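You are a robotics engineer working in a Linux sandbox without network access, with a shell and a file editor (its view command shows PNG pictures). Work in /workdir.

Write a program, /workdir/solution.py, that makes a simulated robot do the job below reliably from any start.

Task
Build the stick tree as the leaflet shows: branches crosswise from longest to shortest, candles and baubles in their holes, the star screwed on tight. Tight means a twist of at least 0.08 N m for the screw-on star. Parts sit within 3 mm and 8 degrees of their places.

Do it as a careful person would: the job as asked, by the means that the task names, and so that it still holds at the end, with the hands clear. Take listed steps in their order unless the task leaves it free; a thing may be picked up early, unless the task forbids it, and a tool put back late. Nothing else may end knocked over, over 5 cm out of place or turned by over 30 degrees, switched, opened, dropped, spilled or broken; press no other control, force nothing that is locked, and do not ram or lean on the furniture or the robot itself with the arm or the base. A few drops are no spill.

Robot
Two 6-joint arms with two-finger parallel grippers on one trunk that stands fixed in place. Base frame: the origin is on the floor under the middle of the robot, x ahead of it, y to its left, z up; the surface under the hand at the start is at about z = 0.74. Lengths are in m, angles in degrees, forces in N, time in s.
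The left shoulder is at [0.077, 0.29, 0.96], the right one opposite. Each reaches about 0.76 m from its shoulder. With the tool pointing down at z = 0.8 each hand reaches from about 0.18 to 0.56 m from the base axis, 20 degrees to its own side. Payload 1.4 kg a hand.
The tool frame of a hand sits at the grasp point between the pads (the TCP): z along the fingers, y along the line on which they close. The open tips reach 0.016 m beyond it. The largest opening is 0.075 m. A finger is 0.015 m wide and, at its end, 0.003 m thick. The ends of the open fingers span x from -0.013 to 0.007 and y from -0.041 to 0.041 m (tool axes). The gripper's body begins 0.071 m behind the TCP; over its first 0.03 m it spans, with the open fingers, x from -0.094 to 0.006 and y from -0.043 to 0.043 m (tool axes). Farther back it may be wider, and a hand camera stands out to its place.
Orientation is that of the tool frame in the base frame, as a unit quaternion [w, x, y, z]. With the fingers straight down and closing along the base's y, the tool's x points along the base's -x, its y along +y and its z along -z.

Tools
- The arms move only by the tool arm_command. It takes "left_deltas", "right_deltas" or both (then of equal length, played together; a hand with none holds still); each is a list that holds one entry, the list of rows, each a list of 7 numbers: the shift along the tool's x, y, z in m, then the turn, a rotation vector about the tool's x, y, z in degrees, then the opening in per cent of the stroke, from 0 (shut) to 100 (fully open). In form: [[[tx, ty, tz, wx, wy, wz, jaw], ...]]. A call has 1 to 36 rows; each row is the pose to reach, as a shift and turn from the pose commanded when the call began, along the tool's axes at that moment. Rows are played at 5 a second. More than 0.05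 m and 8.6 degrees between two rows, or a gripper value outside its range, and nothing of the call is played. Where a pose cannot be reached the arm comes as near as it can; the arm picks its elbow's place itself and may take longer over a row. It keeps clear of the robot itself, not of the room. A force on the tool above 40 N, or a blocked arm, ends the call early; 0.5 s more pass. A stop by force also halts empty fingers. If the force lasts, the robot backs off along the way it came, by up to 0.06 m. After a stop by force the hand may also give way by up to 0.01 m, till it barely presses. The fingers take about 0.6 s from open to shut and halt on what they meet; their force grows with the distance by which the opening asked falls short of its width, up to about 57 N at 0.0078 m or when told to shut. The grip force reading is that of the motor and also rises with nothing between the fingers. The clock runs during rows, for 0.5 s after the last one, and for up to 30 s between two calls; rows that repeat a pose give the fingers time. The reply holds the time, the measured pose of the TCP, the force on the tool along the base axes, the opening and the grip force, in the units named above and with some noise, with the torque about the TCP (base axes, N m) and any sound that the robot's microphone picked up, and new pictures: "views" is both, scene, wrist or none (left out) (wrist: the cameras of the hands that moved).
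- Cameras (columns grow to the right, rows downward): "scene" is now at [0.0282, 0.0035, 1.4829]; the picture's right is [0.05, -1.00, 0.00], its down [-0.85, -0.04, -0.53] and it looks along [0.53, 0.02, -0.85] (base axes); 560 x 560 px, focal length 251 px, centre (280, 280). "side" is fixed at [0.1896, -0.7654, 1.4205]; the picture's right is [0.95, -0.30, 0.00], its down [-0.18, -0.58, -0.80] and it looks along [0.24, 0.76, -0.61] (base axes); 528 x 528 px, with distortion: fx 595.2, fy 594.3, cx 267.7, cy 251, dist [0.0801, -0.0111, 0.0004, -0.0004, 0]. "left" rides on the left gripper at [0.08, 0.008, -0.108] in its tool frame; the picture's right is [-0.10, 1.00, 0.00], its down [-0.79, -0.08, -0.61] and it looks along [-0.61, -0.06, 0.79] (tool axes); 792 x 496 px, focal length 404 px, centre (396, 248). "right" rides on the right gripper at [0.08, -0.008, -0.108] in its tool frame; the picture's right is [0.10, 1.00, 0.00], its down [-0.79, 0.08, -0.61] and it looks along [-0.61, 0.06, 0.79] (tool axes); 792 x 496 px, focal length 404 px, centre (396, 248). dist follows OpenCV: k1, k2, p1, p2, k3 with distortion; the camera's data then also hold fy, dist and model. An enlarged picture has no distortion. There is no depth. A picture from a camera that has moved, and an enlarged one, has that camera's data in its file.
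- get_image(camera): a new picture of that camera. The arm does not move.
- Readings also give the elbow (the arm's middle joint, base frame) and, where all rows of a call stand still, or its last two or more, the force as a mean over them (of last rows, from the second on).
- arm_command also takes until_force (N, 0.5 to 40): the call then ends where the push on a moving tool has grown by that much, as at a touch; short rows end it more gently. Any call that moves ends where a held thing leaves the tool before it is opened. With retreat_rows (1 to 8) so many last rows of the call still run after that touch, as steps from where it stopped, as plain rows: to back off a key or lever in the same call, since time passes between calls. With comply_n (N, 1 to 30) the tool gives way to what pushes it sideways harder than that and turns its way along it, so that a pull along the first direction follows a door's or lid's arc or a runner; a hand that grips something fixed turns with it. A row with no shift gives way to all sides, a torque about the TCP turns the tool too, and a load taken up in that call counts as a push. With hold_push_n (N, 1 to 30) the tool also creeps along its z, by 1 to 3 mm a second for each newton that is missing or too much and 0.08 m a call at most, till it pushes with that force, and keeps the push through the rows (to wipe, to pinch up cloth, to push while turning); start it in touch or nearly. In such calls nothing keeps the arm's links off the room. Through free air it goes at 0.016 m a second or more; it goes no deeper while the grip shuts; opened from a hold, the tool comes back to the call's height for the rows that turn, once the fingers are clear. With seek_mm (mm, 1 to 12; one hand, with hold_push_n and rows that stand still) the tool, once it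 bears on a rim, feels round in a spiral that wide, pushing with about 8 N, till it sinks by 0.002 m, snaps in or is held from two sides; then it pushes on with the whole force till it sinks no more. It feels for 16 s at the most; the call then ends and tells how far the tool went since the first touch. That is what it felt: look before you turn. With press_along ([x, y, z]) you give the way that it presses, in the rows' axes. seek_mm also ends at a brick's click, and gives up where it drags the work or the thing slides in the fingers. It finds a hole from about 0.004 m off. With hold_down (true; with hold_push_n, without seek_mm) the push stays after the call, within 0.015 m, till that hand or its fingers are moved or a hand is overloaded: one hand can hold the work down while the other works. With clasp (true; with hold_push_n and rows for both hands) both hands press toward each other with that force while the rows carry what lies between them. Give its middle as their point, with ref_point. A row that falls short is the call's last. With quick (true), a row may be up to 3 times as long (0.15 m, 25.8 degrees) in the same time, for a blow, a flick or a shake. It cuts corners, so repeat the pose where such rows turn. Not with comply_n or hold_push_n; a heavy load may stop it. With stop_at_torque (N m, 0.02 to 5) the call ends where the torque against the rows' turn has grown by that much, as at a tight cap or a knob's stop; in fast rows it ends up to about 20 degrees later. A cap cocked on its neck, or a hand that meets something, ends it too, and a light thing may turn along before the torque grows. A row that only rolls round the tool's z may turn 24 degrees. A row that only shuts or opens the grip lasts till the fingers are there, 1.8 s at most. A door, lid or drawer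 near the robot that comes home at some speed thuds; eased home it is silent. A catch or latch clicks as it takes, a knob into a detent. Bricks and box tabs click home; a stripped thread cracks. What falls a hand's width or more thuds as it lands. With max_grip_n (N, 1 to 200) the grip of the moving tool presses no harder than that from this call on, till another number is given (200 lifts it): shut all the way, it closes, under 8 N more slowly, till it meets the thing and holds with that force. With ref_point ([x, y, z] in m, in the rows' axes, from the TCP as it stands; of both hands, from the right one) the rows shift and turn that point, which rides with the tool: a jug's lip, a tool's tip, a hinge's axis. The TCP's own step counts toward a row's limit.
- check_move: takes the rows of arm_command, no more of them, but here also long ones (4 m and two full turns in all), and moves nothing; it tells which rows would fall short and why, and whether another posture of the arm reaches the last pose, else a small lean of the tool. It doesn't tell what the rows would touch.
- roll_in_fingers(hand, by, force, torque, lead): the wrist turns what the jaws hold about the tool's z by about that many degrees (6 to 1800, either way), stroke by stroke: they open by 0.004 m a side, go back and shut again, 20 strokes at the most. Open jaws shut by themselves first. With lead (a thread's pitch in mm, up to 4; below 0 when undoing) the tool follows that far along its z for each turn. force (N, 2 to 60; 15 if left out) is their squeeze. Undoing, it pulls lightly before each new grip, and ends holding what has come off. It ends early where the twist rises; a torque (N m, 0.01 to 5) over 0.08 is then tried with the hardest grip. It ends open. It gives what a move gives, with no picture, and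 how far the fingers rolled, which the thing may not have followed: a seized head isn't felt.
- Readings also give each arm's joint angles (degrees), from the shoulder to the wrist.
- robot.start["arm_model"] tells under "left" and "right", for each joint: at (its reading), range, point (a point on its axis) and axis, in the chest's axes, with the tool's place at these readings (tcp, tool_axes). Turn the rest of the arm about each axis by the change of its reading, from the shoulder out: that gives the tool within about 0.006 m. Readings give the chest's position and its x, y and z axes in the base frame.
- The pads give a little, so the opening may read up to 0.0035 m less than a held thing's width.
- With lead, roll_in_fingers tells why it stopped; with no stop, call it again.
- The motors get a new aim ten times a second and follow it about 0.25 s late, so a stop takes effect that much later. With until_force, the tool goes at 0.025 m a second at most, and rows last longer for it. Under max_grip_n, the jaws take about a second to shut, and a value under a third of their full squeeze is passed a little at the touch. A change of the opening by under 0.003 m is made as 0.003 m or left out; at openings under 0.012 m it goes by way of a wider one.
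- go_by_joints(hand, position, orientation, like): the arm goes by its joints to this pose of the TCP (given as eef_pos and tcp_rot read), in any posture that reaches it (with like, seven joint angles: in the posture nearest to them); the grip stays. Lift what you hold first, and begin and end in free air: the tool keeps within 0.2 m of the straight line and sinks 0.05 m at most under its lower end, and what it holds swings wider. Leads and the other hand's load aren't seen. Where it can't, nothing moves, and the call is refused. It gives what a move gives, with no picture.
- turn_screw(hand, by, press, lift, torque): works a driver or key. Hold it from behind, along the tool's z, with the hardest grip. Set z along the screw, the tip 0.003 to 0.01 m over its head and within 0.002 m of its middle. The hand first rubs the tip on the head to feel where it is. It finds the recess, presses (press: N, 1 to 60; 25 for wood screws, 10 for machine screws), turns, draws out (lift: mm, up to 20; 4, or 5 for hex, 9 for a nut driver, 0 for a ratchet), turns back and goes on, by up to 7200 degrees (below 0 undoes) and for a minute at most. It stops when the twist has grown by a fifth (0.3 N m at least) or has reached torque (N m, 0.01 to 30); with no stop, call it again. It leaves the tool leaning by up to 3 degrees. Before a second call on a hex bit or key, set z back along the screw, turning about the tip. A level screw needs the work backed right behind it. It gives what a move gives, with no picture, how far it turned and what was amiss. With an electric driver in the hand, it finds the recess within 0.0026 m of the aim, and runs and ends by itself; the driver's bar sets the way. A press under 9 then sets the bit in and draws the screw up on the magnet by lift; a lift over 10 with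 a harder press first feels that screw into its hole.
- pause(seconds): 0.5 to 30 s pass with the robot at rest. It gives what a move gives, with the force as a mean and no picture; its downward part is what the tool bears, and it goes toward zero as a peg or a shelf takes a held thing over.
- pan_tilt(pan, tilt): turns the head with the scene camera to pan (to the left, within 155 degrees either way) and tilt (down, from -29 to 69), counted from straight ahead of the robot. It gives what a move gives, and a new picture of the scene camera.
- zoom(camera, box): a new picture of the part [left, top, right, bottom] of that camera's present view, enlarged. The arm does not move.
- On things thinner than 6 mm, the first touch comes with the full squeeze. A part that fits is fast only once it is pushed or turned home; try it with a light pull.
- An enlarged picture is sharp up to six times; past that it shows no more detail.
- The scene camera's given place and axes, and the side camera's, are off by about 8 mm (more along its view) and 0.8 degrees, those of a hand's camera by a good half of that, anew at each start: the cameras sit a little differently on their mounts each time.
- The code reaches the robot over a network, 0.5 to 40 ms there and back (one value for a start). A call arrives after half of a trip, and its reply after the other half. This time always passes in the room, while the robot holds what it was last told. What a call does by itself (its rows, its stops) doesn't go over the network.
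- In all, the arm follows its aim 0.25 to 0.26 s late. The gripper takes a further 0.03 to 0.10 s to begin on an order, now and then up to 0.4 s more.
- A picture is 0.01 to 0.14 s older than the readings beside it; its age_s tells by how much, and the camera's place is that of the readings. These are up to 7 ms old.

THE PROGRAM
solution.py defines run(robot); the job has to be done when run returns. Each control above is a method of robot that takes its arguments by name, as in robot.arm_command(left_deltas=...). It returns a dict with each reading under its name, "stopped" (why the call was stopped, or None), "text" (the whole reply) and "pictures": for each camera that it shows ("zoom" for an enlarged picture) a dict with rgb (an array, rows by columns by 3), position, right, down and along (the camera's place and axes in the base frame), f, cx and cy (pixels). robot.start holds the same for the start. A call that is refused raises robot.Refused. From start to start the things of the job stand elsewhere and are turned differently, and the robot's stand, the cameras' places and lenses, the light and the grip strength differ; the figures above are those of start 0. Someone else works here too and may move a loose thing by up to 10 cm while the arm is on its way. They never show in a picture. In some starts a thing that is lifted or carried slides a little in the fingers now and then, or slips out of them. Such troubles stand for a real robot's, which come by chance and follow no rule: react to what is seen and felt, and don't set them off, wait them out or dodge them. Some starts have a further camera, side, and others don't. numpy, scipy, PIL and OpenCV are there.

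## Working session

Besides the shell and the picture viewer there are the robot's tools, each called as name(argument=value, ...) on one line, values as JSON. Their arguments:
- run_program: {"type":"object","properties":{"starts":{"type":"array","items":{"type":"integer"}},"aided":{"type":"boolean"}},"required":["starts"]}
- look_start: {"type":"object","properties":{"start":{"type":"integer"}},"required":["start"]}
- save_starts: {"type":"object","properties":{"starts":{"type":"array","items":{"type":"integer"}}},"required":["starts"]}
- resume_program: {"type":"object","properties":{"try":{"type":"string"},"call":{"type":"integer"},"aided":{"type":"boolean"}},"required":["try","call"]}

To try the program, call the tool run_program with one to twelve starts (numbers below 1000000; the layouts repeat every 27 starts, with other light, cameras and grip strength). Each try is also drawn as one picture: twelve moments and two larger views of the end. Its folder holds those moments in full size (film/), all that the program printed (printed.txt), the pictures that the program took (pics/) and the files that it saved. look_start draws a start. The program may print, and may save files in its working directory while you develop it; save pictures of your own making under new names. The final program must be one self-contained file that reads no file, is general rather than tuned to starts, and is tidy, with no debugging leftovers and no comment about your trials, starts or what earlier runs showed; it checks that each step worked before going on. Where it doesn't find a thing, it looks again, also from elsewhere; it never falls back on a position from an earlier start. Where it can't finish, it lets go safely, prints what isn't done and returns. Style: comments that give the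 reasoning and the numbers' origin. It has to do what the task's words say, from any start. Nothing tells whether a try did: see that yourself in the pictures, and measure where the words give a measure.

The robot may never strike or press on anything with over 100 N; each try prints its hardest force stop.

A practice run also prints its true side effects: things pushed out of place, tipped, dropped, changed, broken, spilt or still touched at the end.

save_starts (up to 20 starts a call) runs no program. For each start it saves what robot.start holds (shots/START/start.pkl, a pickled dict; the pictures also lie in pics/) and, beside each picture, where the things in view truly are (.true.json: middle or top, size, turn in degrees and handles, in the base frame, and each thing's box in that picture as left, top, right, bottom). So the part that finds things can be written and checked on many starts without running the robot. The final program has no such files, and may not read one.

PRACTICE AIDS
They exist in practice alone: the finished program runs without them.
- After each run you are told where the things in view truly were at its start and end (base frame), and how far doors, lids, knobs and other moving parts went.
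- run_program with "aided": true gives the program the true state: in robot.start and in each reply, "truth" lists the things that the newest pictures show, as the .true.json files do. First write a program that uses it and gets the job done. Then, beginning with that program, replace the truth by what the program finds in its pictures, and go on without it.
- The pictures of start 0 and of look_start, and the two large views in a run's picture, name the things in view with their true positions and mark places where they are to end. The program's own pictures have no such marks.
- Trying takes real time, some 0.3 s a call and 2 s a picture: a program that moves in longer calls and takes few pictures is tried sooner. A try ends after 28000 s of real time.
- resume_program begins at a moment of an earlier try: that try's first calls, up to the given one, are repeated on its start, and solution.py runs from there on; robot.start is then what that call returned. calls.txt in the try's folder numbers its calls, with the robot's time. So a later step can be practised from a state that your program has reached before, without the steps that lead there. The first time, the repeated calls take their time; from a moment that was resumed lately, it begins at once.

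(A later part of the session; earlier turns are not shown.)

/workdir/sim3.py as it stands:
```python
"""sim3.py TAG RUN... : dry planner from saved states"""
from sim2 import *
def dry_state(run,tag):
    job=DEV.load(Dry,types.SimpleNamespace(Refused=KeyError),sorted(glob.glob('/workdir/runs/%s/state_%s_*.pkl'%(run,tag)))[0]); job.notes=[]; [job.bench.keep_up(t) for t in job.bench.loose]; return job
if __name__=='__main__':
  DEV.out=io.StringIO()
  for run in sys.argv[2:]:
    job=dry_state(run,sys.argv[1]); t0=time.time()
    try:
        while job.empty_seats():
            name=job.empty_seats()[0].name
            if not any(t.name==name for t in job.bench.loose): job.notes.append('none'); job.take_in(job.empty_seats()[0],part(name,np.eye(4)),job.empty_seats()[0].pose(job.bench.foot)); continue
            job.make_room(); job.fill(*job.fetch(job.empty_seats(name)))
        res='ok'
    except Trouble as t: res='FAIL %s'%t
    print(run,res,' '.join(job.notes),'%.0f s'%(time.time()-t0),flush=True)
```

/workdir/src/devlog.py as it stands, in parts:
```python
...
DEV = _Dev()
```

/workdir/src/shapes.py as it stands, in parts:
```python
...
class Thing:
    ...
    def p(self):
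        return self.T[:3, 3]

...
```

```bash
cd /workdir && grep "survey\|search\|examine" runs/036_start266/dev.txt | sed 's/.*branch [0-9][^)]*)//' | cut -c1-600; echo; grep "survey\|search\|examine\|endang\|shift\|TROUBLE" runs/035_start266/dev.txt | sed "s/('branch [0-9][^)]*),\? *//g; s/('candle[^)]*),\? *//g" | cut -c1-330; sed -n '/    def settle/,/^    def [a-z]*_/p' src/rig.py | head -40
```

```text
, ('star', [0.404, -0.03, 0.757]), ('rod', [0.474, 0.137, 0.749]), ('candle', [0.472, -0.158, 0.751]), ('candle', [0.472, -0.103, 0.751]), ('candle', [0.472, 0.227, 0.751]), ('candle', [0.472, 0.282, 0.751]), ('bauble', [0.353, -0.312, 0.749]), ('bauble', [0.36, 0.168, 0.749]), ('bauble', [0.439, 0.442, 0.749])] missing ['bauble']

[10] survey [('star', [0.404, -0.03, 0.757]), ('rod', [0.474, 0.137, 0.749]), ('bauble', [0.439, 0.443, 0.749]), ('bauble', [0.36, 0.168, 0.749]), ('bauble', [0.353, -0.313, 0.749])] missing ['bauble']
[47] survey [('star', [0.401, -0.03, 0.758]), ('rod', [0.474, 0.137, 0.749]), ('bauble', [0.438, 0.442, 0.75]), ('bauble', [0.36, 0.168, 0.749]), ('bauble', [0.353, -0.312, 0.75])] missing ['bauble']
[85] search left [0.28  0.08  0.759] 28 of 325 ['bauble']
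[87] search left [0.36  0.16  0.759] 36 of 297 ['bauble']
[89] search left [0.32  0.16  0.759] 9 of 261 ['bauble']
[91] search left [0.24  0.08  0.759] 3 of 252 []
[94] examine bauble [ 0.174 -0.136  0.74 ] 1.00 18 up 1.00 True
[97] examine bauble [ 0.173 -0.137  0.74 ] 0.94 23 up 1.00 False
[103] survey [('star', [0.402, -0.03, 0.758]), ('rod', [0.474, 0.137, 0.749]), ('bauble', [0.438, 0.442, 0.75]), ('bauble', [0.36, 0.168, 0.749]), ('bauble', [0.353, -0.312, 0.75]), ('bauble', [0.173, -0.137, 0.74])] missing []
[106] survey [('star', [0.402, -0.03, 0.758]), ('rod', [0.474, 0.137, 0.749]), ('bauble', [0.438, 0.442, 0.75]), ('bauble', [0.36, 0.168, 0.749]), ('bauble', [0.353, -0.312, 0.75]), ('bauble', [0.173, -0.137, 0.74])] missing []
[109] survey [('star', [0.402, -0.03, 0.758]), ('rod', [0.474, 0.137, 0.749]), ('bauble', [0.438, 0.442, 0.75]), ('bauble', [0.36, 0.168, 0.749]), ('bauble', [0.353, -0.312, 0.75]), ('bauble', [0.173, -0.137, 0.74])] missing []
    def settle(self, arm, T, point=(0, 0, 0), within=(0.001, 0.001, 0.001), tries=6, away=UP):
        """Bring a point of the tool to where it is at pose T, by the readings, in as many short run-ups as
        it takes. Returns what is still missing."""
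        q = arm.solve_near(T, point)
        if arm.room(q) < -5:
            raise Trouble(f"a pose is out of the {arm.hand} arm's reach")
        back = q + self.run_up(arm, q, away)
        for attempt in range(tries + 1):
            miss = apply(T, point) - apply(arm.tool(), point)
            DEV.say('   settle', (miss * 1000).round(1), 'back', (difference(arm.tool(back), T)[:3] * 1000).round(1) if not attempt else '')
            blocked = attempt > 0 and miss @ away < -0.008
            if attempt == tries or blocked or (abs(miss) < within).all() and gap(arm.tool(q), arm.tool())[1] < 1.2:
                return miss
            self.glide(arm, [back, back, q])

    def set_jaw(self, arm, *openings, **options):
```

```bash
cd /workdir && export OMP_NUM_THREADS=1; python - <<'E'
from sim3 import *
DEV.out=io.StringIO()
job=dry_state('036_start266','end')
for t in job.bench.loose: print(t.name,t.p.round(3),'%.2f'%t.T[2,2], getattr(t,'score',None))
E
cut -c1-160 runs/036_start266/dev.txt | grep -v travel | head -30; cat src/scout.py
```

```text
branch 5 [0.236 0.253 0.759] 1.00 0.9856676051491186
branch 3 [0.239 0.039 0.759] 1.00 1.0
branch 4 [0.409 0.325 0.759] 1.00 0.7446808510638298
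branch 8 [0.272 0.388 0.759] 1.00 0.769634682346474
branch 7 [ 0.207 -0.232  0.76 ] 1.00 0.0
branch 1 [0.349 0.325 0.759] 1.00 0.9282259432517964
branch 6 [ 0.347 -0.202  0.761] 1.00 0.0
branch 2 [ 0.407 -0.201  0.76 ] 1.00 1.0
star [ 0.401 -0.031  0.758] -0.05 0.9328096565746126
rod [0.474 0.137 0.75 ] 1.00 0.9642857142857143
candle [ 0.471 -0.16   0.752] 1.00 0.9972333411375681
candle [ 0.471 -0.105  0.751] 1.00 0.9513878020746954
candle [0.473 0.227 0.751] 1.00 0.8823529411764706
candle [0.473 0.282 0.75 ] 1.00 0.0
bauble [ 0.353 -0.329  0.749] 1.00 0.0
bauble [0.36  0.168 0.749] 1.00 0.7187693301174376
bauble [0.438 0.443 0.749] 1.00 0.0
bauble [ 0.352 -0.324  0.749] 1.00 0.0
[3] fingers [0.96 0.95 0.95 0.95 0.67 0.62 0.96] [-5.5033 -0.6252 -2.2692 -3.3387 -6.0336  0.2057]
[6] fingers [0.98 0.98 0.98 0.98 0.6  0.98 0.98] [-2.8473  2.4251  2.8506  7.1499 -0.1775 -3.5825]
[10] head [0.349  0.0619 0.749 ] 0.012428462505340574
[10] survey [('branch 5', [0.236, 0.252, 0.759]), ('branch 3', [0.24, 0.038, 0.759]), ('branch 4', [0.41, 0.325, 0.759]), ('branch 8', [0.273, 0.387, 0.759]), (
[12]    camera left [0.57 0.66 0.71 0.6  0.48 0.48 0.33 0.57] unsure 23.4
[12] calib left unsure 1.2
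[14]    camera left [0.54 0.51 0.53 0.6  0.67 0.51 0.59 0.61] unsure 5.1
[14] calib left unsure 5.6
[16]    camera left [0.86] unsure 3.8
[16] calib left unsure 0.7
[18] calib left unsure 0.8
[20] calib left unsure 0.7
[22] calib left unsure 0.7
[24] calib left unsure 0.7
[26] calib left unsure 0.7
[29]    camera right [0.96] unsure 24.2
[29] calib right unsure 0.8
[31]    camera right [0.9] unsure 5.2
[31] calib right unsure 0.7
[33] calib right unsure 0.8
[35] calib right unsure 0.6
[37] calib right unsure 0.6
[39] calib right unsure 0.6
[41] calib right unsure 0.6
[43] calib right unsure 0.6
[44] saved awake 44
[44] saved end 44
# ---------------------------------------------------------------- getting to know the table

KIT = ["rod", "star"] + [f"branch {i + 1}" for i in range(len(BRANCH_LENGTHS))] + 4 * ["candle", "bauble"]
PARKED = {hand: pose(tool_axes(0, 0), (0.26, 0.42 * SIDE[hand], 1.0)) for hand in HANDS}  # out of the head's view


class Scout(Rig):
    """Finds the parts, and places to look at them from."""

    def wake(self):
        """Take the arms out of the way, find the foot, and fit the head's and the hands' cameras."""
        for arm in self.arms.values():
            self.anchor(arm, inverse(arm.hand, shifted(forward(arm.hand, arm.read), (-0.01, 0, 0.01))))
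            self.line(arm, PARKED[arm.hand], 0.04, jaw=FULL_OPENING)
            arm.camera_mount = fit_mount([self.robot.start["pictures"][arm.hand], self.hand_picture(arm)], arm.told_mount)
            arm.adopt()
        for pan, tilt in ((0, 58), (0, 48), (20, 58), (-20, 58)):
            picture = self.robot.pan_tilt(pan=pan, tilt=tilt)["pictures"]["scene"]
            self.head = Thing(None, told_pose(picture), (0.02, 2), "head")
            self.head_lens = picture["f"], np.array([picture["cx"], picture["cy"]]), picture["rgb"].shape[1]
            foot = find_foot(View(picture, self.head))
            if foot is not None:
                break
        else:
            raise Trouble("the tree's foot is not to be seen")
        view = self.table_view(foot)
        closer = find_foot(view)
        self.bench = Bench(foot if closer is None else closer)
        fit([(view, thing) for thing in self.bench.things() if thing.name != "board"], search=0.012, rounds=(4, 3))
        fit([(view, thing) for thing in self.bench.things()], rounds=(3, 2, 1.2))
        DEV.say('head', self.bench.frame[:3, 3], heading(self.bench.frame[:, 0]))
        self.head.doubt = 4 * self.head.covariance  # it was fitted to things that are only a few pixels high
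        self.bench.room.append(find_leaflet(View(picture, self.head), self.bench.frame))
        self.survey(view)
        for arm in self.arms.values():
            self.calibrate(arm)
        self.bench.room[1].T = blend(*(arm.base for arm in self.arms.values()), 0.5)

    def table_view(self, foot):
        corners = list(itertools.product((-0.24, 0.3), (-0.56, 0.56), (0,)))
        return self.head_view(apply(foot, corners), 160)

    def wanted(self):
        """The names of the parts that should lie about."""
        placed = self.bench.built + [arm.held for arm in self.arms.values() if arm.held]
        return list((Counter(KIT) - Counter(t.name for t in placed)).elements())

    def park(self, arm):
        if gap(arm.tool(), PARKED[arm.hand])[0] > 0.04:
            self.travel(arm, arm.solve(PARKED[arm.hand]))
        if arm.adrift:
            self.anchor(arm, arm.aim)

    def survey(self, view=None):
        """Bring the loose parts up to date with the head's camera."""
        if view is None:
            for arm in self.arms.values():
                self.park(arm)
            view = self.table_view(self.bench.frame)
        view.camera = self.head.copy()
        self.bench.look_over(view, self.wanted(), self.covers())
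        DEV.say('survey', [(t.name, t.p.round(3).tolist()) for t in self.bench.loose], 'missing', self.bench.missing(self.wanted()))

    def viewpoint(self, arm, points, merit=None, avoid=None, margin=0.02, distances=(0.18, 0.22, 0.28), but=()):
        """Joint angles from which a hand's camera sees the points past its own fingers, or None. `merit` rates
        a line of sight (camera to points); the arm keeps `margin` from all things and from the beads `avoid`."""
        points = np.atleast_2d(points)
        other = self.other(arm)
        things = self.bench.things() + self.bench.room
        solids = Solids(things, other.berth() if avoid is None else np.vstack([avoid, other.berth()]))
        screens = self.bench.things(but) + self.bench.room + [Cover(other.beads(carried=other.carried(held=False)))]
        options = []
        for azimuth, pitch in itertools.product(range(-180, 180, 15), range(0, 110, 15)):
            R = tool_axes(azimuth, pitch)
            for far, aside in itertools.product(distances, (0, -0.4, 0.4)):
                sight = far * R @ unit((-0.32, aside, 0.95))  # 20 degrees over the picture's middle, clear of the fingertips
                q = arm.solve(pose(R, points.mean(0) - sight - R @ arm.mount[:3, 3]))
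                if arm.room(q) > 5:
                    worth = (merit(sight) if merit else 0.2 / far) - 0.1 * abs(aside) - 0.02 * abs(q - arm.q).sum()
                    options.append((worth, points.mean(0) - sight, q))
        best = None, None
        for worth, eye, q in sorted(options, key=lambda o: -o[0]):
            if best[0] is not None and worth <= best[0]:
                break
            worth -= hidden(eye, points, screens, 0.001).mean()
            if (best[0] is None or worth > best[0]) and solids.gap(arm.beads(q)) > margin:
                best = worth, q
        return best[1]

    def sides_of(self, thing):
        """Bring a hand's camera to a part from three sides in turn, and yield that arm each time."""
        middle, sights = apply(thing.T, thing.shape.bounds[0]), []

        def merit(sight):
            return 0.2 / np.linalg.norm(sight) - max([0] + [unit(sight) @ earlier for earlier in sights])

        for arm in 2 * sorted(self.arms.values(), key=lambda arm: np.linalg.norm(arm.shoulder - middle)):
            self.park(self.other(arm))
            q = self.viewpoint(arm, [middle, middle + 0.02 * UP], merit, but=[thing])
            if q is not None and len(sights) < 3:
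                self.travel(arm, q, FULL_OPENING)
                sights.append(unit(middle - arm.camera().p))
                yield arm

    def examine(self, thing):
        """Measure a loose part from close by, and forget it if it is not there."""
        for arm in self.sides_of(thing):
            thing.doubt = afresh(thing)
            self.look([arm])
            DEV.say('examine', thing.name, thing.p.round(3), '%.2f %d' % (thing.score, thing.seen), 'up %.2f' % thing.T[2, 2], undecided(thing))
            if thing.score < 0.45:
                self.bench.find_again(self.views[0].fixed(), thing, self.covers())
            elif showed(thing) and not undecided(thing):
                return
        if thing.score < 0.45:
            self.bench.loose.remove(thing)
            self.bench.phantoms.append(thing)

    def search(self, name):
        """Look for a part with the hands' cameras, first where the head does not see: under and behind the tree."""
        grid = [(x, y, BOARD_TOP + 0.01) for x in np.arange(0.12, 0.7, 0.04) for y in np.arange(-0.52, 0.53, 0.04)]
        bench = self.bench
        left = np.array([p for p in grid if bench.on_table(p)])
        left = left[Solids(bench.fixed[:3] + [bench.foot] + bench.room).gaps(specks(left)) > 0.005]
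        in_sight = ~hidden(self.head.p, left, bench.things() + self.covers(), 0.015)
        left = left[np.argsort(np.linalg.norm(left - bench.foot.p, axis=1) + in_sight)]
        for _ in range(16):
            if not len(left) or name not in bench.missing(self.wanted()):
                break
            apart = np.linalg.norm(left - left[0], axis=1)
            done = apart < 0.03
            for arm in sorted(self.arms.values(), key=lambda arm: np.linalg.norm(arm.shoulder - left[0])):
                self.park(self.other(arm))
                q = self.viewpoint(arm, left[apart < 0.1], lambda sight: -0.3 * unit(sight)[2], None, 0.03, (0.25, 0.32))
                if q is not None:
                    self.travel(arm, q, FULL_OPENING)
                    self.look([arm])
                    view = self.views[0].fixed()
                    bench.find_parts(view, self.wanted(), self.covers(), 0.55)
                    near = view.inside(view.project(left)[0], 50) & (np.linalg.norm(left - view.camera.p, axis=1) < 0.45)
                    done |= near & ~hidden(view.camera.p, left, bench.things() + self.covers(), 0.005)
                    DEV.say('search', arm.hand, left[0], done.sum(), 'of', len(left), bench.missing(self.wanted()))
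                    break
            left = left[~done]

    def calibrate(self, arm):
        """Look at the table from a few very different postures, which settles the arm's model."""
        for turn in range(8):
            spot = apply(self.bench.frame, (0.04, SIDE[arm.hand] * (0.0, 0.16, -0.04, 0.1)[turn % 4], 0.03))
            toward = tool_axes(SIDE[arm.hand] * (-35, -85, -10, 40, -70, 0, 70, -40)[turn], (40, 60, 75, 45, 40, 30, 50, 70)[turn])[:, 2]
            q = self.viewpoint(arm, spot, lambda sight: unit(sight) @ toward, None, 0.035 + 1.3 * arm.unsure, (0.24, 0.3, 0.38))
            with suppress(Trouble):  # one view more or less does not matter
                self.travel(arm, q)
                if self.look([arm]) and arm.unsure < ROUGH:
                    self.bench.find_parts(self.views[0].fixed(), self.wanted(), self.covers(), 0.7)
                DEV.say('calib', arm.hand, 'unsure %.1f' % (arm.unsure * 1000))
        self.park(arm)
```

```bash
cd /workdir && cat src/survey.py
```

```text
# ---------------------------------------------------------------- finding the parts

BOARD_TOP = 0.749  # the task gives the table at 0.74; the arms' calibration takes up any difference


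def stitched(pictures):
    """Enlarged pictures from one camera as one picture, blended where they overlap."""
    f = pictures[0]["f"]
    spans = np.array([[-p["cx"], -p["cy"], p["rgb"].shape[1] - p["cx"], p["rgb"].shape[0] - p["cy"]]
                      for p in pictures]) * [[f / p["f"]] for p in pictures]
    corner = spans[:, :2].min(0)
    size = tuple(int(v) for v in spans[:, 2:].max(0) - corner)
    total = np.zeros((size[1], size[0], 4), np.float32)
    for picture, span in zip(pictures, spans):
        ramps = [np.minimum(np.arange(1, n + 1), np.arange(n, 0, -1)) for n in picture["rgb"].shape[:2]]
        weight = np.outer(*ramps).astype(np.float32)[..., None]
        k = f / picture["f"]
        move = np.column_stack([k * np.eye(2), span[:2] - corner + (k - 1) / 2])
        total += cv2.warpAffine(np.dstack([picture["rgb"] * weight, weight]), move, size)
    rgb = np.rint(total[..., :3] / np.maximum(total[..., 3:], 1e-6)).astype(np.uint8)
    return dict(pictures[0], rgb=rgb, cx=-corner[0], cy=-corner[1])


def patches(mask, least):
    """The pixels (column, row) of each connected patch with at least so many, largest first."""
    count, labels, stats, _ = cv2.connectedComponentsWithStats(mask.astype(np.uint8))
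    found = []
    for i in sorted(range(1, count), key=lambda i: -stats[i, 4]):
        x, y, w, h, area = stats[i]
        if area >= least:
            found.append(np.argwhere(labels[y:y + h, x:x + w] == i)[:, ::-1] + (x, y))
    return found


def silhouettes(view, things, grow=0):
    """The pixels that the things cover."""
    mask = np.zeros(view.rgb.shape[:2], np.uint8)
    for thing in things:
        for corners in thing.shape.corners:
            uv, depth = view.project(apply(thing.T, corners))
            if depth.min() > 0.02:
                cv2.fillConvexPoly(mask, cv2.convexHull(np.rint(uv).astype(np.int32)), 1)
    return cv2.dilate(mask, np.ones((2 * grow + 1,) * 2, np.uint8)) > 0


def agreement(traces):
    """The share of all the traces' points that lie on a clear colour step."""
    weights = [t.weight.sum() for t in traces]
    return float(np.dot(weights, [t.agreement() for t in traces]) / max(sum(weights), 8))


# How a bauble may rest. For each tilt: the step between the headings to try, the height of its ball, and a start in
# votes, since most baubles stand (on the board or the table) and a shadow may pass for a stem.
POSTURES = {0: (360, BALL_CENTRE, 4.5), 35: (20, 0.0195, 1), 55: (15, 0.015, 0), 75: (12, BALL_RADIUS, 0),
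            112: (15, 0.009, -4), 158: (45, 0.009, -7)}


def showed(thing):
    """Whether the last look showed a part where it is thought to be. A bauble has few points, and gleams."""
    return thing.score > (0.55 if thing.name == "bauble" else 0.65)


def undecided(thing):
    """Whether the views so far leave it open if a bauble stands or lies. One clear view gives some 30 votes."""
    most = max(thing.votes.values(), default=0)
    return thing.found_from is not None and len({(tilt > 0, floor) for (tilt, _, floor), votes in thing.votes.items() if votes > most - 20}) != 1


def stands_out(view, tone, by):
    """Where a tone (0-255) is greater than in the 12 cm round about."""
    tone, half = np.clip(tone, 0, 255).astype(np.uint8), view.pixels(0.06, view.camera.p * (1, 1, 0) + BOARD_TOP * UP)
    return tone > cv2.medianBlur(tone, 2 * min(half, 120) + 1) + float(by)


def best_fit(views, guesses, others, search, keep=3):
    """The guess that suits the views best once it is fitted, with its agreement."""
    if len(guesses) > keep:
        def promise(guess):
            traces = [Trace(view, guess, others, max(4, view.pixels(search / 2, guess.p)), 5) for view in views]
            return sum(t.weight.sum() * t.best_shift(1)[1] for t in traces if t.n) / max(8, sum(t.weight.sum() for t in traces))
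        guesses = sorted(guesses, key=promise, reverse=True)[:keep]
    scores = []
    for guess in guesses:
        before, pairs = guess.T, [(view, guess) for view in views]
        scores.append(agreement(fit(pairs, others, search, (3, 2, 1.2), 5)) - 0.006 * surprise(guess, before))
    return guesses[int(np.argmax(scores))], max(scores)


def find_foot(view):
    """The foot's pose from the red patch that comes nearest to its plate's size, or None."""
    found, red = [], (paint_match(view.soft, "red") > 0.5).astype(np.uint8)
    # A bauble may seem joined to the plate: rub out what is under 24 mm wide at the table's distance.
    brush = np.ones((round(0.024 / 0.85 * view.f) | 1,) * 2, np.uint8)
    for pixels in patches(red, 100) + patches(cv2.morphologyEx(red, cv2.MORPH_OPEN, brush), 100):
        (x, y), sides, angle = cv2.minAreaRect(view.on_level(pixels, BOARD_TOP + 0.018)[:, :2].astype(np.float32))
        found.append((abs(np.array(sides) - 0.118).max(), pose(rot_z(wrap(angle, 90)), (x, y, BOARD_TOP))))
    misfit, T = min(found, key=lambda f: f[0], default=(1, None))
    return T if misfit < 0.025 else None


def find_leaflet(view, frame):
    """The leaflet, at the pose behind the board where its outline is whitest inside against outside."""
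    corners = leaflet_card(np.eye(4)).shape.corners[0][:4]
    rim = np.vstack([np.linspace(a, b, 12)[1:-1] for a, b in zip(corners, np.roll(corners, -1, 0))])
    inward = 0.04 * (corners.mean(0) - rim)
    places = np.array([(x, y, -BOARD_HEIGHT) for x in np.arange(0.15, 0.38, 0.005) for y in np.arange(-0.3, 0.4, 0.007)])
    found = []
    for yaw in np.arange(-30, 31, 1.5):
        points = apply(frame, places[:, None, None] + np.stack([rim + inward, rim - inward], 1) @ rot_z(yaw).T)
        white = view.colours(view.project(points)[0]) @ (-1, 0, 2)
        merit = np.tanh((white[..., 0] - white[..., 1]) / 60).sum(1)
        found.append((merit.max(), pose(rot_z(yaw), places[merit.argmax()])))
    return leaflet_card(frame @ max(found, key=lambda f: f[0])[1])


class Bench:
    """All that is known of the table: what is fixed, the loose parts and the parts that are built in."""

    def __init__(self, frame):
        self.frame = frame
        self.fixed = fixtures(frame)
        self.room = [surroundings(frame), robot_stand()]
        self.foot = part("foot", frame.copy(), None)
        self.loose, self.built, self.phantoms = [], [], []  # phantoms looked like parts, but not from close by
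        # With their margin, ways through free air keep over the height of a lying part, in case one is not known.
        self.carpet = Thing(Shape().box((1.2, 3.0), -0.3, 0.014, (0.385, 0)), frame)

    def things(self, but=()):
        return [t for t in self.fixed + [self.foot] + self.built + self.loose if not any(t is b for b in but)]

    def crown(self):
        """The room that the finished tree's branches take, down to the board."""
        s = Shape().box((BRANCH_WIDTH, BRANCH_LENGTHS[0]), 0, 0.1).box((BRANCH_LENGTHS[1], BRANCH_WIDTH), 0, 0.1)
        return Thing(s, self.foot.T)

    def floor(self, p):
        """The height of the board or table under a point."""
        x, y, _ = apply(inv(self.frame), p)
        return BOARD_TOP if -0.170 < x < 0.149 and abs(y) < 0.4 else BOARD_TOP - BOARD_HEIGHT

    def tops(self):
        """The heights of all that a part may have dropped onto, from the top down, and a test for such a place."""
        things = [self.room[0], self.foot] + self.fixed[1:] + [t for t in self.built if t.name.startswith("branch")]
        heights = [-BOARD_HEIGHT, 0, RACK_HEIGHT, PLATE_HEIGHT] + [SOCKET_TOP + (i + 1) * BRANCH_HEIGHT for i in range(len(things) - 5)]
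        solids = Solids(things)
        return [BOARD_TOP + h for h in heights[::-1]], lambda p, top: 0 < solids.gap(specks((*p[:2], top + 0.005))) < 0.008

    def on_floor(self, view, uv, height):
        """Where a sight line is `height` above the first top that it meets."""
        tops, bears = self.tops()
        return view.on_level(uv, next((top for top in tops if bears(view.on_level(uv, top + 0.008), top)), tops[-1]) + height)

    def keep_up(self, thing):
        """A view from afar may put a part some millimetres into the board or the table."""
        points = apply(thing.T, np.vstack(thing.shape.corners))
        depth = -Solids(self.fixed[3:4] + self.room[:1]).gap(specks(points))
        thing.T = shifted(thing.T, max(0, depth - 0.0005) * UP)

    def on_table(self, p):
        x, y, _ = apply(inv(self.frame), p)
        return -0.26 < x < 0.45 and abs(y) < 0.58

    def rack_holes(self):
        """Each hole's rack, and the pose of an ornament in it."""
        return [(rack, rack.T @ pose(None, (0, y, RACK_HEIGHT - STEM_LENGTH)))
                for rack in self.fixed if rack.name == "rack" for y in RACK_HOLES]

    def unexplained(self, view, mask, least, covers, grounds=("board",)):
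        """Patches in a mask, of at least `least` square metres, that no known thing but the `grounds` accounts for."""
        found = []
        for pixels in patches(mask & ~silhouettes(view, [t for t in self.things() if not t.name.startswith(grounds)], 2), 12):
            p = self.on_floor(view, pixels.mean(0), 0.01)
            area = len(pixels) * (np.linalg.norm(p - view.camera.p) / view.f) ** 2
            ahead = (p - view.camera.p) @ view.camera.T[:3, 2] > 0
            if ahead and area > least and self.on_table(p) and not hidden(view.camera.p, p[None], covers, 0)[0]:
                found.append((pixels, area))
        return found

    def branch_guesses(self, view, names, covers):
        """For each square hole in green, and each green patch, the branches that could lie there."""
        for pixels, _ in self.unexplained(view, paint_match(view.soft, "green") > 0.5, 4e-4, covers):
            mask = np.zeros(view.rgb.shape[:2], np.uint8)
            mask[pixels[:, 1], pixels[:, 0]] = 1
            filled = np.zeros_like(mask)
            cv2.drawContours(filled, cv2.findContours(mask, cv2.RETR_EXTERNAL, cv2.CHAIN_APPROX_SIMPLE)[0], -1, 1, -1)
            scale = view.f / np.linalg.norm(view.on_level(pixels.mean(0), BOARD_TOP) - view.camera.p)
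            dark = (filled > 0) & (view.soft[..., 1] < 0.5 * np.percentile(view.soft[mask > 0, 1], 70))
            holes = [h.mean(0) for h in patches(dark, 6e-5 * scale ** 2) if np.ptp(h, axis=0).max() < 0.024 * scale]
            for seed, height in [(h, BRANCH_HEIGHT) for h in holes] + [(pixels.mean(0), 0.013)]:
                # Its heading is the one along which a strip stays green farthest to both sides.
                p = view.on_level(seed, BOARD_TOP + height)
                yaws, steps = np.radians(np.arange(0, 180, 1.5)), np.arange(-0.14, 0.1401, 0.002)
                along = np.column_stack([np.cos(yaws), np.sin(yaws), 0 * yaws])[:, None, None]
                strip = p + along * steps[:, None, None] + np.cross(UP, along) * np.array([-0.009, 0.009])[:, None]
                uv = np.clip(np.rint(view.project(strip)[0]).astype(int), 0, view.size - 1)
                green = filled[uv[..., 1], uv[..., 0]].all(2)
                reach = np.array([side[:, len(steps) // 2:].cumprod(1).sum(1) for side in (green, green[:, ::-1])])
                best = np.flatnonzero(reach.sum(0) >= reach.sum(0).max() - 2)
                yaw = np.degrees(np.angle(np.exp(2j * yaws[best]).sum()) / 2)
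                lengths = 0.004 * reach[:, best].max(1) - 0.006
                rolls = (0,) if height == BRANCH_HEIGHT else (0, np.pi / 2)
                yield [part(name, pose(rot_z(yaw) @ rot([roll, 0, 0]), (*p[:2], BOARD_TOP + 0.009)))
                       for name in names for roll in rolls if abs(SHAPES[name].length - lengths).min() < 0.02]

    def postures(self, bauble):
        """Baubles whose ball is on the sight line along which this one's was found, by tilt, heading and floor.
        One stands on its stem, leans its ball on something, or lies with the stem any way round: on the floor,
        or in the air, as the ball is not quite round."""
        eye, ball, props = bauble.found_from, apply(bauble.T, BALL_CENTRE * UP), Solids(self.things([bauble]))
        found, near, (tops, bears) = {}, 0.003 * np.array([(1, 1, 0), (-1, -1, 0)]), self.tops()
        for (tilt, (step, height, _)), floor in itertools.product(POSTURES.items(), tops):
            p = eye + (ball - eye) * (floor + height - eye[2]) / (ball[2] - eye[2])
            leans = 0 < tilt < 75
            if props.gap(specks(p)) < BALL_RADIUS + 0.003 if leans else any(bears(at, floor) for at in p + near):
                for yaw in range(0, 360, step):
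                    T = pose(rot_z(yaw) @ rot([0, np.radians(tilt), 0]), p) @ pose(None, -BALL_CENTRE * UP)
                    if not leans or any(bears(at, floor) for at in T[:3, 3] + near):
                        found[tilt, yaw, floor] = part("bauble", T, FOUND_LYING if tilt else FOUND_STANDING)
        return found

    def weigh_postures(self, view, bauble, covers):
        """One view may show neither a bauble's thin stem nor how high its ball is, so the views vote on its posture."""
        guesses, others = self.postures(bauble), self.things([bauble]) + covers
        millimetre, votes = 0.001 * view.f / np.linalg.norm(bauble.p - view.camera.p), {}
        for key, guess in guesses.items():
            trace = Trace(view, guess, others, 3 + int(3 * millimetre), 2 * millimetre)
            # Stray edges give a share of about 0.2.
            votes[key] = trace.n and (trace.best_shift(1 + int(millimetre))[1] - 0.2) * trace.weight.sum()
        if max(votes.values(), default=0) > 3:
            bauble.votes = {key: 0.9 * bauble.votes.get(key, 0) + votes[key] + POSTURES[key[0]][2] - 4 * (key[2] > BOARD_TOP)
                            for key in guesses}
            best = guesses[max(votes, key=bauble.votes.get)]
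            if best.T[:3, 2] @ bauble.T[:3, 2] < 0.95 or gap(best.T, bauble.T)[0] > 0.006:
                bauble.score = agreement(fit([(view, best)], others, 0.003, (2, 1.2), 4))
                bauble.T, bauble.doubt = best.T, afresh(best)

    def guesses(self, view, kind, names, covers):
        """Groups of poses, each group for one place where a part of this kind may be."""
        yellow = view.soft[..., :2].min(2) - view.soft[..., 2]
        if kind in ORNAMENTS:
            yield from ([part(kind, T, SEATED)] for _, T in self.rack_holes())
        if kind == "branch":
            yield from self.branch_guesses(view, names, covers)
        elif kind == "rod":
            yield [part(kind, self.fixed[0].T.copy(), SEATED)]
        elif kind == "lying rod":
            for mask in stands_out(view, yellow, 12), stands_out(view, 255 - view.soft[..., 1], 25):  # its top, and its shade
                for pixels, _ in self.unexplained(view, mask, 6e-4, covers):
                    points = view.on_level(pixels, self.on_floor(view, pixels.mean(0), ROD_WIDTH / 2)[2])
                    _, spread, axes = np.linalg.svd(np.cov(points.T))
                    if 0.03 ** 2 < spread[0] < 0.08 ** 2 and spread[1] < 0.01 ** 2:
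                        yield [part("rod", pose(rot_z(heading(along)) @ LYING, points.mean(0) - back * along))
                               for along in (axes[0], -axes[0]) for back in np.arange(0.06, 0.15, 0.008)]
        elif kind == "lying candle":
            grey = 255 * view.soft.min(2) / (view.soft.max(2) + 20)
            for pixels, area in self.unexplained(view, stands_out(view, grey, 30), 1.5e-4, covers, ("board", "branch", "foot", "rack")):
                p, turns = self.on_floor(view, pixels.mean(0), CANDLE_WIDTH / 2), [rot_z(yaw) @ LYING for yaw in range(0, 360, 10)]
                if area < 9e-4:
                    yield [part("candle", pose(R, p - 0.031 * R[:, 2])) for R in turns]
        elif kind == "bauble":
            # The brown of the racks may pass for a dull red.
            red = (paint_match(view.soft, "red") > 0.5) & (~silhouettes(view, self.fixed[:3], 2) | (view.soft[..., 0] > 2 * view.soft[..., 1] + 30))
            for pixels, area in self.unexplained(view, red, 0.4e-4, covers, ("board", "branch", "rack", "holder")):
                if area < 6e-4:
                    bauble = part("bauble", pose(None, self.on_floor(view, pixels.mean(0), BALL_CENTRE) - BALL_CENTRE * UP))
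                    fit([(view, bauble)], self.things() + covers, 0.007, (2, 1.2), 4)
                    bauble.found_from = view.camera.p
                    self.weigh_postures(view, bauble, covers)
                    yield [bauble]
        elif kind == "star":
            # In bright light the star is as pale as the wood, but always yellower than what is round it.
            for pixels, area in self.unexplained(view, stands_out(view, yellow, 22), 4e-4, covers):
                p = self.on_floor(view, pixels.mean(0), 0.010) - 0.004 * UP
                turns = [rot_z(yaw) @ LYING @ rot_z(90) for yaw in range(0, 360, 12)]
                if area < 25e-4:
                    yield [part(kind, pose(R, p - 0.032 * R[:, 2])) for R in turns]

    def find_tree(self, view, covers, least=0.002):
        """Follow the foot, with all that is built on it, if it has gone farther than `least`. Returns the fit's score."""
        tries = []
        for search, turn in ((0.004, 0), (0.004, -8), (0.03, 0), (0.03, -25), (0.03, 25), (0.11, 0)):
            move = turned(np.eye(4), np.radians(turn) * UP, self.foot.p)
            foot = part("foot", move @ self.foot.T, ((search, search, 0.0001), (0.02, 0.02, 5)))
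            riders = [Thing(t.shape, move @ t.T, carrier=foot) for t in self.built]
            tries.append((agreement(fit([(view, foot)], riders + self.fixed + covers, search, (5, 3, 2, 1.2), 5)), foot.T))
            if tries[-1][0] > 0.7:
                break
        score, T = max(tries, key=lambda t: t[0])
        far, turn = gap(T, self.foot.T)
        if score > 0.45 and max(far, turn / 1000) > least:  # a degree moves its edges by a millimetre
            for thing in self.built:
                thing.T, thing.doubt = T @ inv(self.foot.T) @ thing.T, TOUCHED
            self.foot.T, self.foot.doubt = T, SLID
        return score

    def look_over(self, view, wanted, covers):
        """Bring the parts up to date from a view. `wanted` names all that should lie about."""
        self.find_tree(view, covers)
        for thing in list(self.loose):
            trace, = fit([(view, thing.copy(NUDGED))], self.things([thing]) + covers, 0, (1.5,), 5)
            if trace.n > 0.4 * trace.expected > 0 and trace.agreement() < (0.45 if thing.name == "bauble" else 0.7):
                self.loose.remove(thing)
        self.find_parts(view, wanted, covers, 0.45)

    def find_parts(self, view, wanted, covers, least):
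        """Add those of the wanted parts that a view shows with a score of at least `least`."""
        for kind in ("branch", "star", "rod", "candle", "bauble", "lying rod", "lying candle"):
            for _ in range(2):  # a part that lies against another shows better once that one is known
                missing = [name for name in self.missing(wanted) if name.startswith(kind.split()[-1])]
                groups = self.guesses(view, kind, sorted(set(missing)), covers) if missing else ()
                found = [best_fit([view], group, self.things() + covers, 0.004, 4) for group in groups if group]
                for thing, score in sorted(found, key=lambda f: self.doubted(f[0]) - f[1]):
                    enough = 0.8 if self.doubted(thing) else 0.7 if "lying" in kind else least
                    if score > enough and thing.name in missing and not self.taken(thing):
                        thing.score = score
                        self.keep_up(thing)
                        self.loose.append(thing)
                        missing.remove(thing.name)

    def find_again(self, view, thing, covers):
        """Take a loose part to where a view shows one of its name, if it does."""
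        wanted = [t.name for t in self.loose]
        self.loose.remove(thing)
        self.find_parts(view, wanted, covers, 0.65)
        if not self.missing(wanted):
            vars(thing).update(vars(self.loose.pop()))
        self.loose.append(thing)

    def doubted(self, thing):
        return any(t.name == thing.name and gap(t.T, thing.T)[0] < 0.03 for t in self.phantoms)

    def missing(self, wanted):
        return list((Counter(wanted) - Counter(t.name for t in self.loose)).elements())

    def taken(self, thing):
        """Whether another part already fills this one's middle."""
        middle = specks(apply(thing.T, thing.shape.beads[:, :3].mean(0)))
        return bool(self.loose + self.built) and Solids(self.loose + self.built).gap(middle) < 0.001
```

```bash
cd /workdir && sed -n '170,293p' src/rig.py
```

```text
    def set_jaw(self, arm, *openings, **options):
        """Take the jaws through these openings, a row each."""
        rows = [[0, 0, 0, 0, 0, 0, 100 * min(1.0, max(0.0, opening / FULL_OPENING))] for opening in openings]
        arm.jaw = rows[-1][6] / 100 * FULL_OPENING
        self.check(self.note(self.robot.arm_command(**{arm.hand + "_deltas": [rows]}, **options)))

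    def covers(self, cameras=None):
        """What hides things: the robot and the leaflet. An arm goes along with its camera, if that is among `cameras`."""
        covers = self.bench.room[1:]
        for arm in self.arms.values():
            beads, camera = arm.beads(carried=arm.carried(held=False)), (cameras or {}).get(arm.hand)
            covers.append(Cover(moved_beads(camera.T @ inv(arm.tool() @ arm.mount), beads) if camera else beads, 0.002, camera))
        return covers

    def hand_picture(self, arm):
        picture = self.robot.get_image(camera=arm.hand)["pictures"][arm.hand]
        arm.moved([], nearest_angles(arm.hand, told_pose(picture) @ inv(arm.told_mount), arm.read))
        return picture

    def head_view(self, points, size=None):
        """An enlarged picture from the head that holds the points, stitched from several if need be."""
        f, centre, width = self.head_lens
        local = apply(inv(self.head.T), points)
        uv = centre + f * local[:, :2] / local[:, 2:]
        size = size or int(np.clip(np.ptp(uv, axis=0).max(), width / 6 + 1, width))
        edges = []
        for low, high in zip(np.clip(uv.min(0), 0, width), np.clip(uv.max(0), 0, width)):
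            n = max(1, int(np.ceil((high - low - 12) / (size - 10))))
            starts = np.linspace(low, high - size, n) if n > 1 else np.array([(low + high - size) / 2])
            edges.append(np.clip(starts, 0, width - size).astype(int).tolist())
        pictures = [self.robot.zoom(camera="scene", box=[x, y, x + size, y + size])["pictures"]["zoom"]
                    for x, y in itertools.product(*edges)]
        return View(stitched(pictures), self.head)

    def find_held(self, arm, views, others):
        """A part may have slid between the pads, and pivoted about the line on which they close; a ball may also
        have swung sideways. Another pose than the known one has to explain some edge points more."""
        tool, views, ball = arm.tool(), [view.fixed() for view in views], arm.held.name == "bauble"
        about = apply(arm.grip, BALL_CENTRE * UP) if ball else 0.008 * UP

        def tried(grip, doubt, search, cost):
            guess = Thing(arm.held.shape, tool @ grip, in_axes(tool[:3, :3], doubt))
            traces = fit([(view, guess) for view in views], others, search, (3, 2, 1.2), 5)
            return sum(t.weight.sum() for t in traces) * (agreement(traces) - 0.3) - cost, agreement(traces), guess.T

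        def promise(turn):
            guess = Thing(arm.held.shape, tool @ turned(arm.grip, turn, about))
            traces = [Trace(view, guess, others, 3 + view.pixels(0.006, guess.p), 5) for view in views]
            return sum(t.weight.sum() * (t.best_shift(2)[1] - 0.2) for t in traces if t.n) - 3 * np.linalg.norm(turn)

        found = [tried(arm.grip, GRIPPED, 0, 0)]
        if found[0][1] < 0.82:
            turns = np.radians(list(itertools.product((0, 11, -11, 22, -22) if ball else (0,), (0, 7, -7, 15, -15, 25, -25, 40, -40), (0,))))
            found += [tried(turned(arm.grip, turn, about), ROLLING if ball else SLIDING, 0.008, 2 + 5 * np.linalg.norm(turn))
                      for turn in sorted(turns, key=promise)[-4:]]
        best = max(found, key=lambda f: f[0])
        DEV.say('   held', arm.held.name, np.round([f[:2] for f in found], 2).tolist(), (difference(inv(tool) @ best[2], arm.grip) * 1000).round(1))
        return best[2]

    def find_camera(self, arm, picture):
        """Fit an arm's model to a picture while it is still rough, from several starts within its doubt."""
        found = []
        for attempt in range(8):
            camera = arm.camera()
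            camera.T = displaced(camera.T, self.rng.multivariate_normal(np.zeros(6), camera.doubt) * (attempt > 0))
            view, things = View(picture, camera), [t.copy(t.doubt) for t in self.bench.things()]
            traces = fit([(view, t) for t in things if view.shows(t)], self.covers({arm.hand: camera}), None, (5, 4, 2, 1.2))
            found.append((agreement(traces), camera))
            if found[-1][0] > 0.85:
                break
        score, camera = max(found, key=lambda f: f[0])
        DEV.say('   camera', arm.hand, np.round([f[0] for f in found], 2), 'unsure %.1f' % (1000 * arm.unsure))
        if score > 0.7:
            arm.learn(camera)

    def look(self, arms, head_at=None):
        """Fit all that the hands' cameras show, and the head's around `head_at`: the arms' models, the parts and
        what is held are brought up to date. Returns whether the pictures agreed well enough for that."""
        pictures = [self.hand_picture(arm) for arm in arms]
        for arm, picture in zip(arms, pictures):
            if arm.unsure > ROUGH:
                self.find_camera(arm, picture)
        cameras = {hand: arm.camera() for hand, arm in self.arms.items()}
        views = [View(picture, cameras[arm.hand]) for arm, picture in zip(arms, pictures)]
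        if head_at is not None:
            views.append(self.head_view(head_at + 0.1 * np.array([(0, -1, 0.3), (0, 1, -1)])))
        self.views, holders = views, [arm for arm in self.arms.values() if arm.held]
        covers = self.covers(cameras)
        for arm in holders:
            arm.held.T = self.find_held(arm, views, self.bench.things() + covers)
            arm.held.carrier, arm.held.doubt = cameras[arm.hand], in_axes(arm.tool()[:3, :3], GRIPPED)
        things = self.bench.things() + [arm.held for arm in holders]
        before = [t.T for t in things]
        pairs = [(view, t) for view in views for t in things if view.shows(t)]
        traces = fit(pairs, things + covers, None, (3, 1.8, 1.2))
        lost = [arm for arm, view in zip(arms, views)
                if agreement([t for t in traces if t.view is view]) < (0.7 if arm.unsure > ROUGH else 0.5)]
        for arm in lost:
            arm.doubt = arm.doubt + 0.01 * MODEL_DOUBT * (arm.unsure < 2 * ROUGH)
        trusted = not lost
        for thing, T in zip(things, before):
            own = [t for t in traces if t.thing is thing]
            thing.seen, thing.score = sum(t.n for t in own), agreement(own)
            if thing.carrier is None and thing.doubt is not None:
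                if surprise(thing, T) > 25:
                    thing.score = 0.0
                if trusted and showed(thing):
                    thing.doubt = thing.covariance + doubt_matrix(FLAT_DRIFT if thing is self.bench.foot else DRIFT)
                    self.bench.keep_up(thing)
                else:
                    thing.T = T
        for arm in holders:
            if arm.held.score > 0.4:
                arm.grip = arm.mount @ inv(cameras[arm.hand].T) @ arm.held.T
            arm.held.carrier = None
        for arm in arms if trusted else ():
            if hasattr(cameras[arm.hand], "covariance"):
                arm.learn(cameras[arm.hand])
        for view, thing in pairs if trusted else ():
            if thing.found_from is not None and (undecided(thing) or thing.score < 0.8) and gap(view.camera.T, thing.T)[0] < 0.4:
                self.bench.weigh_postures(view.fixed(), thing, covers + [arm.held for arm in holders])
        DEV.look(self, views, traces)
        return trusted
```

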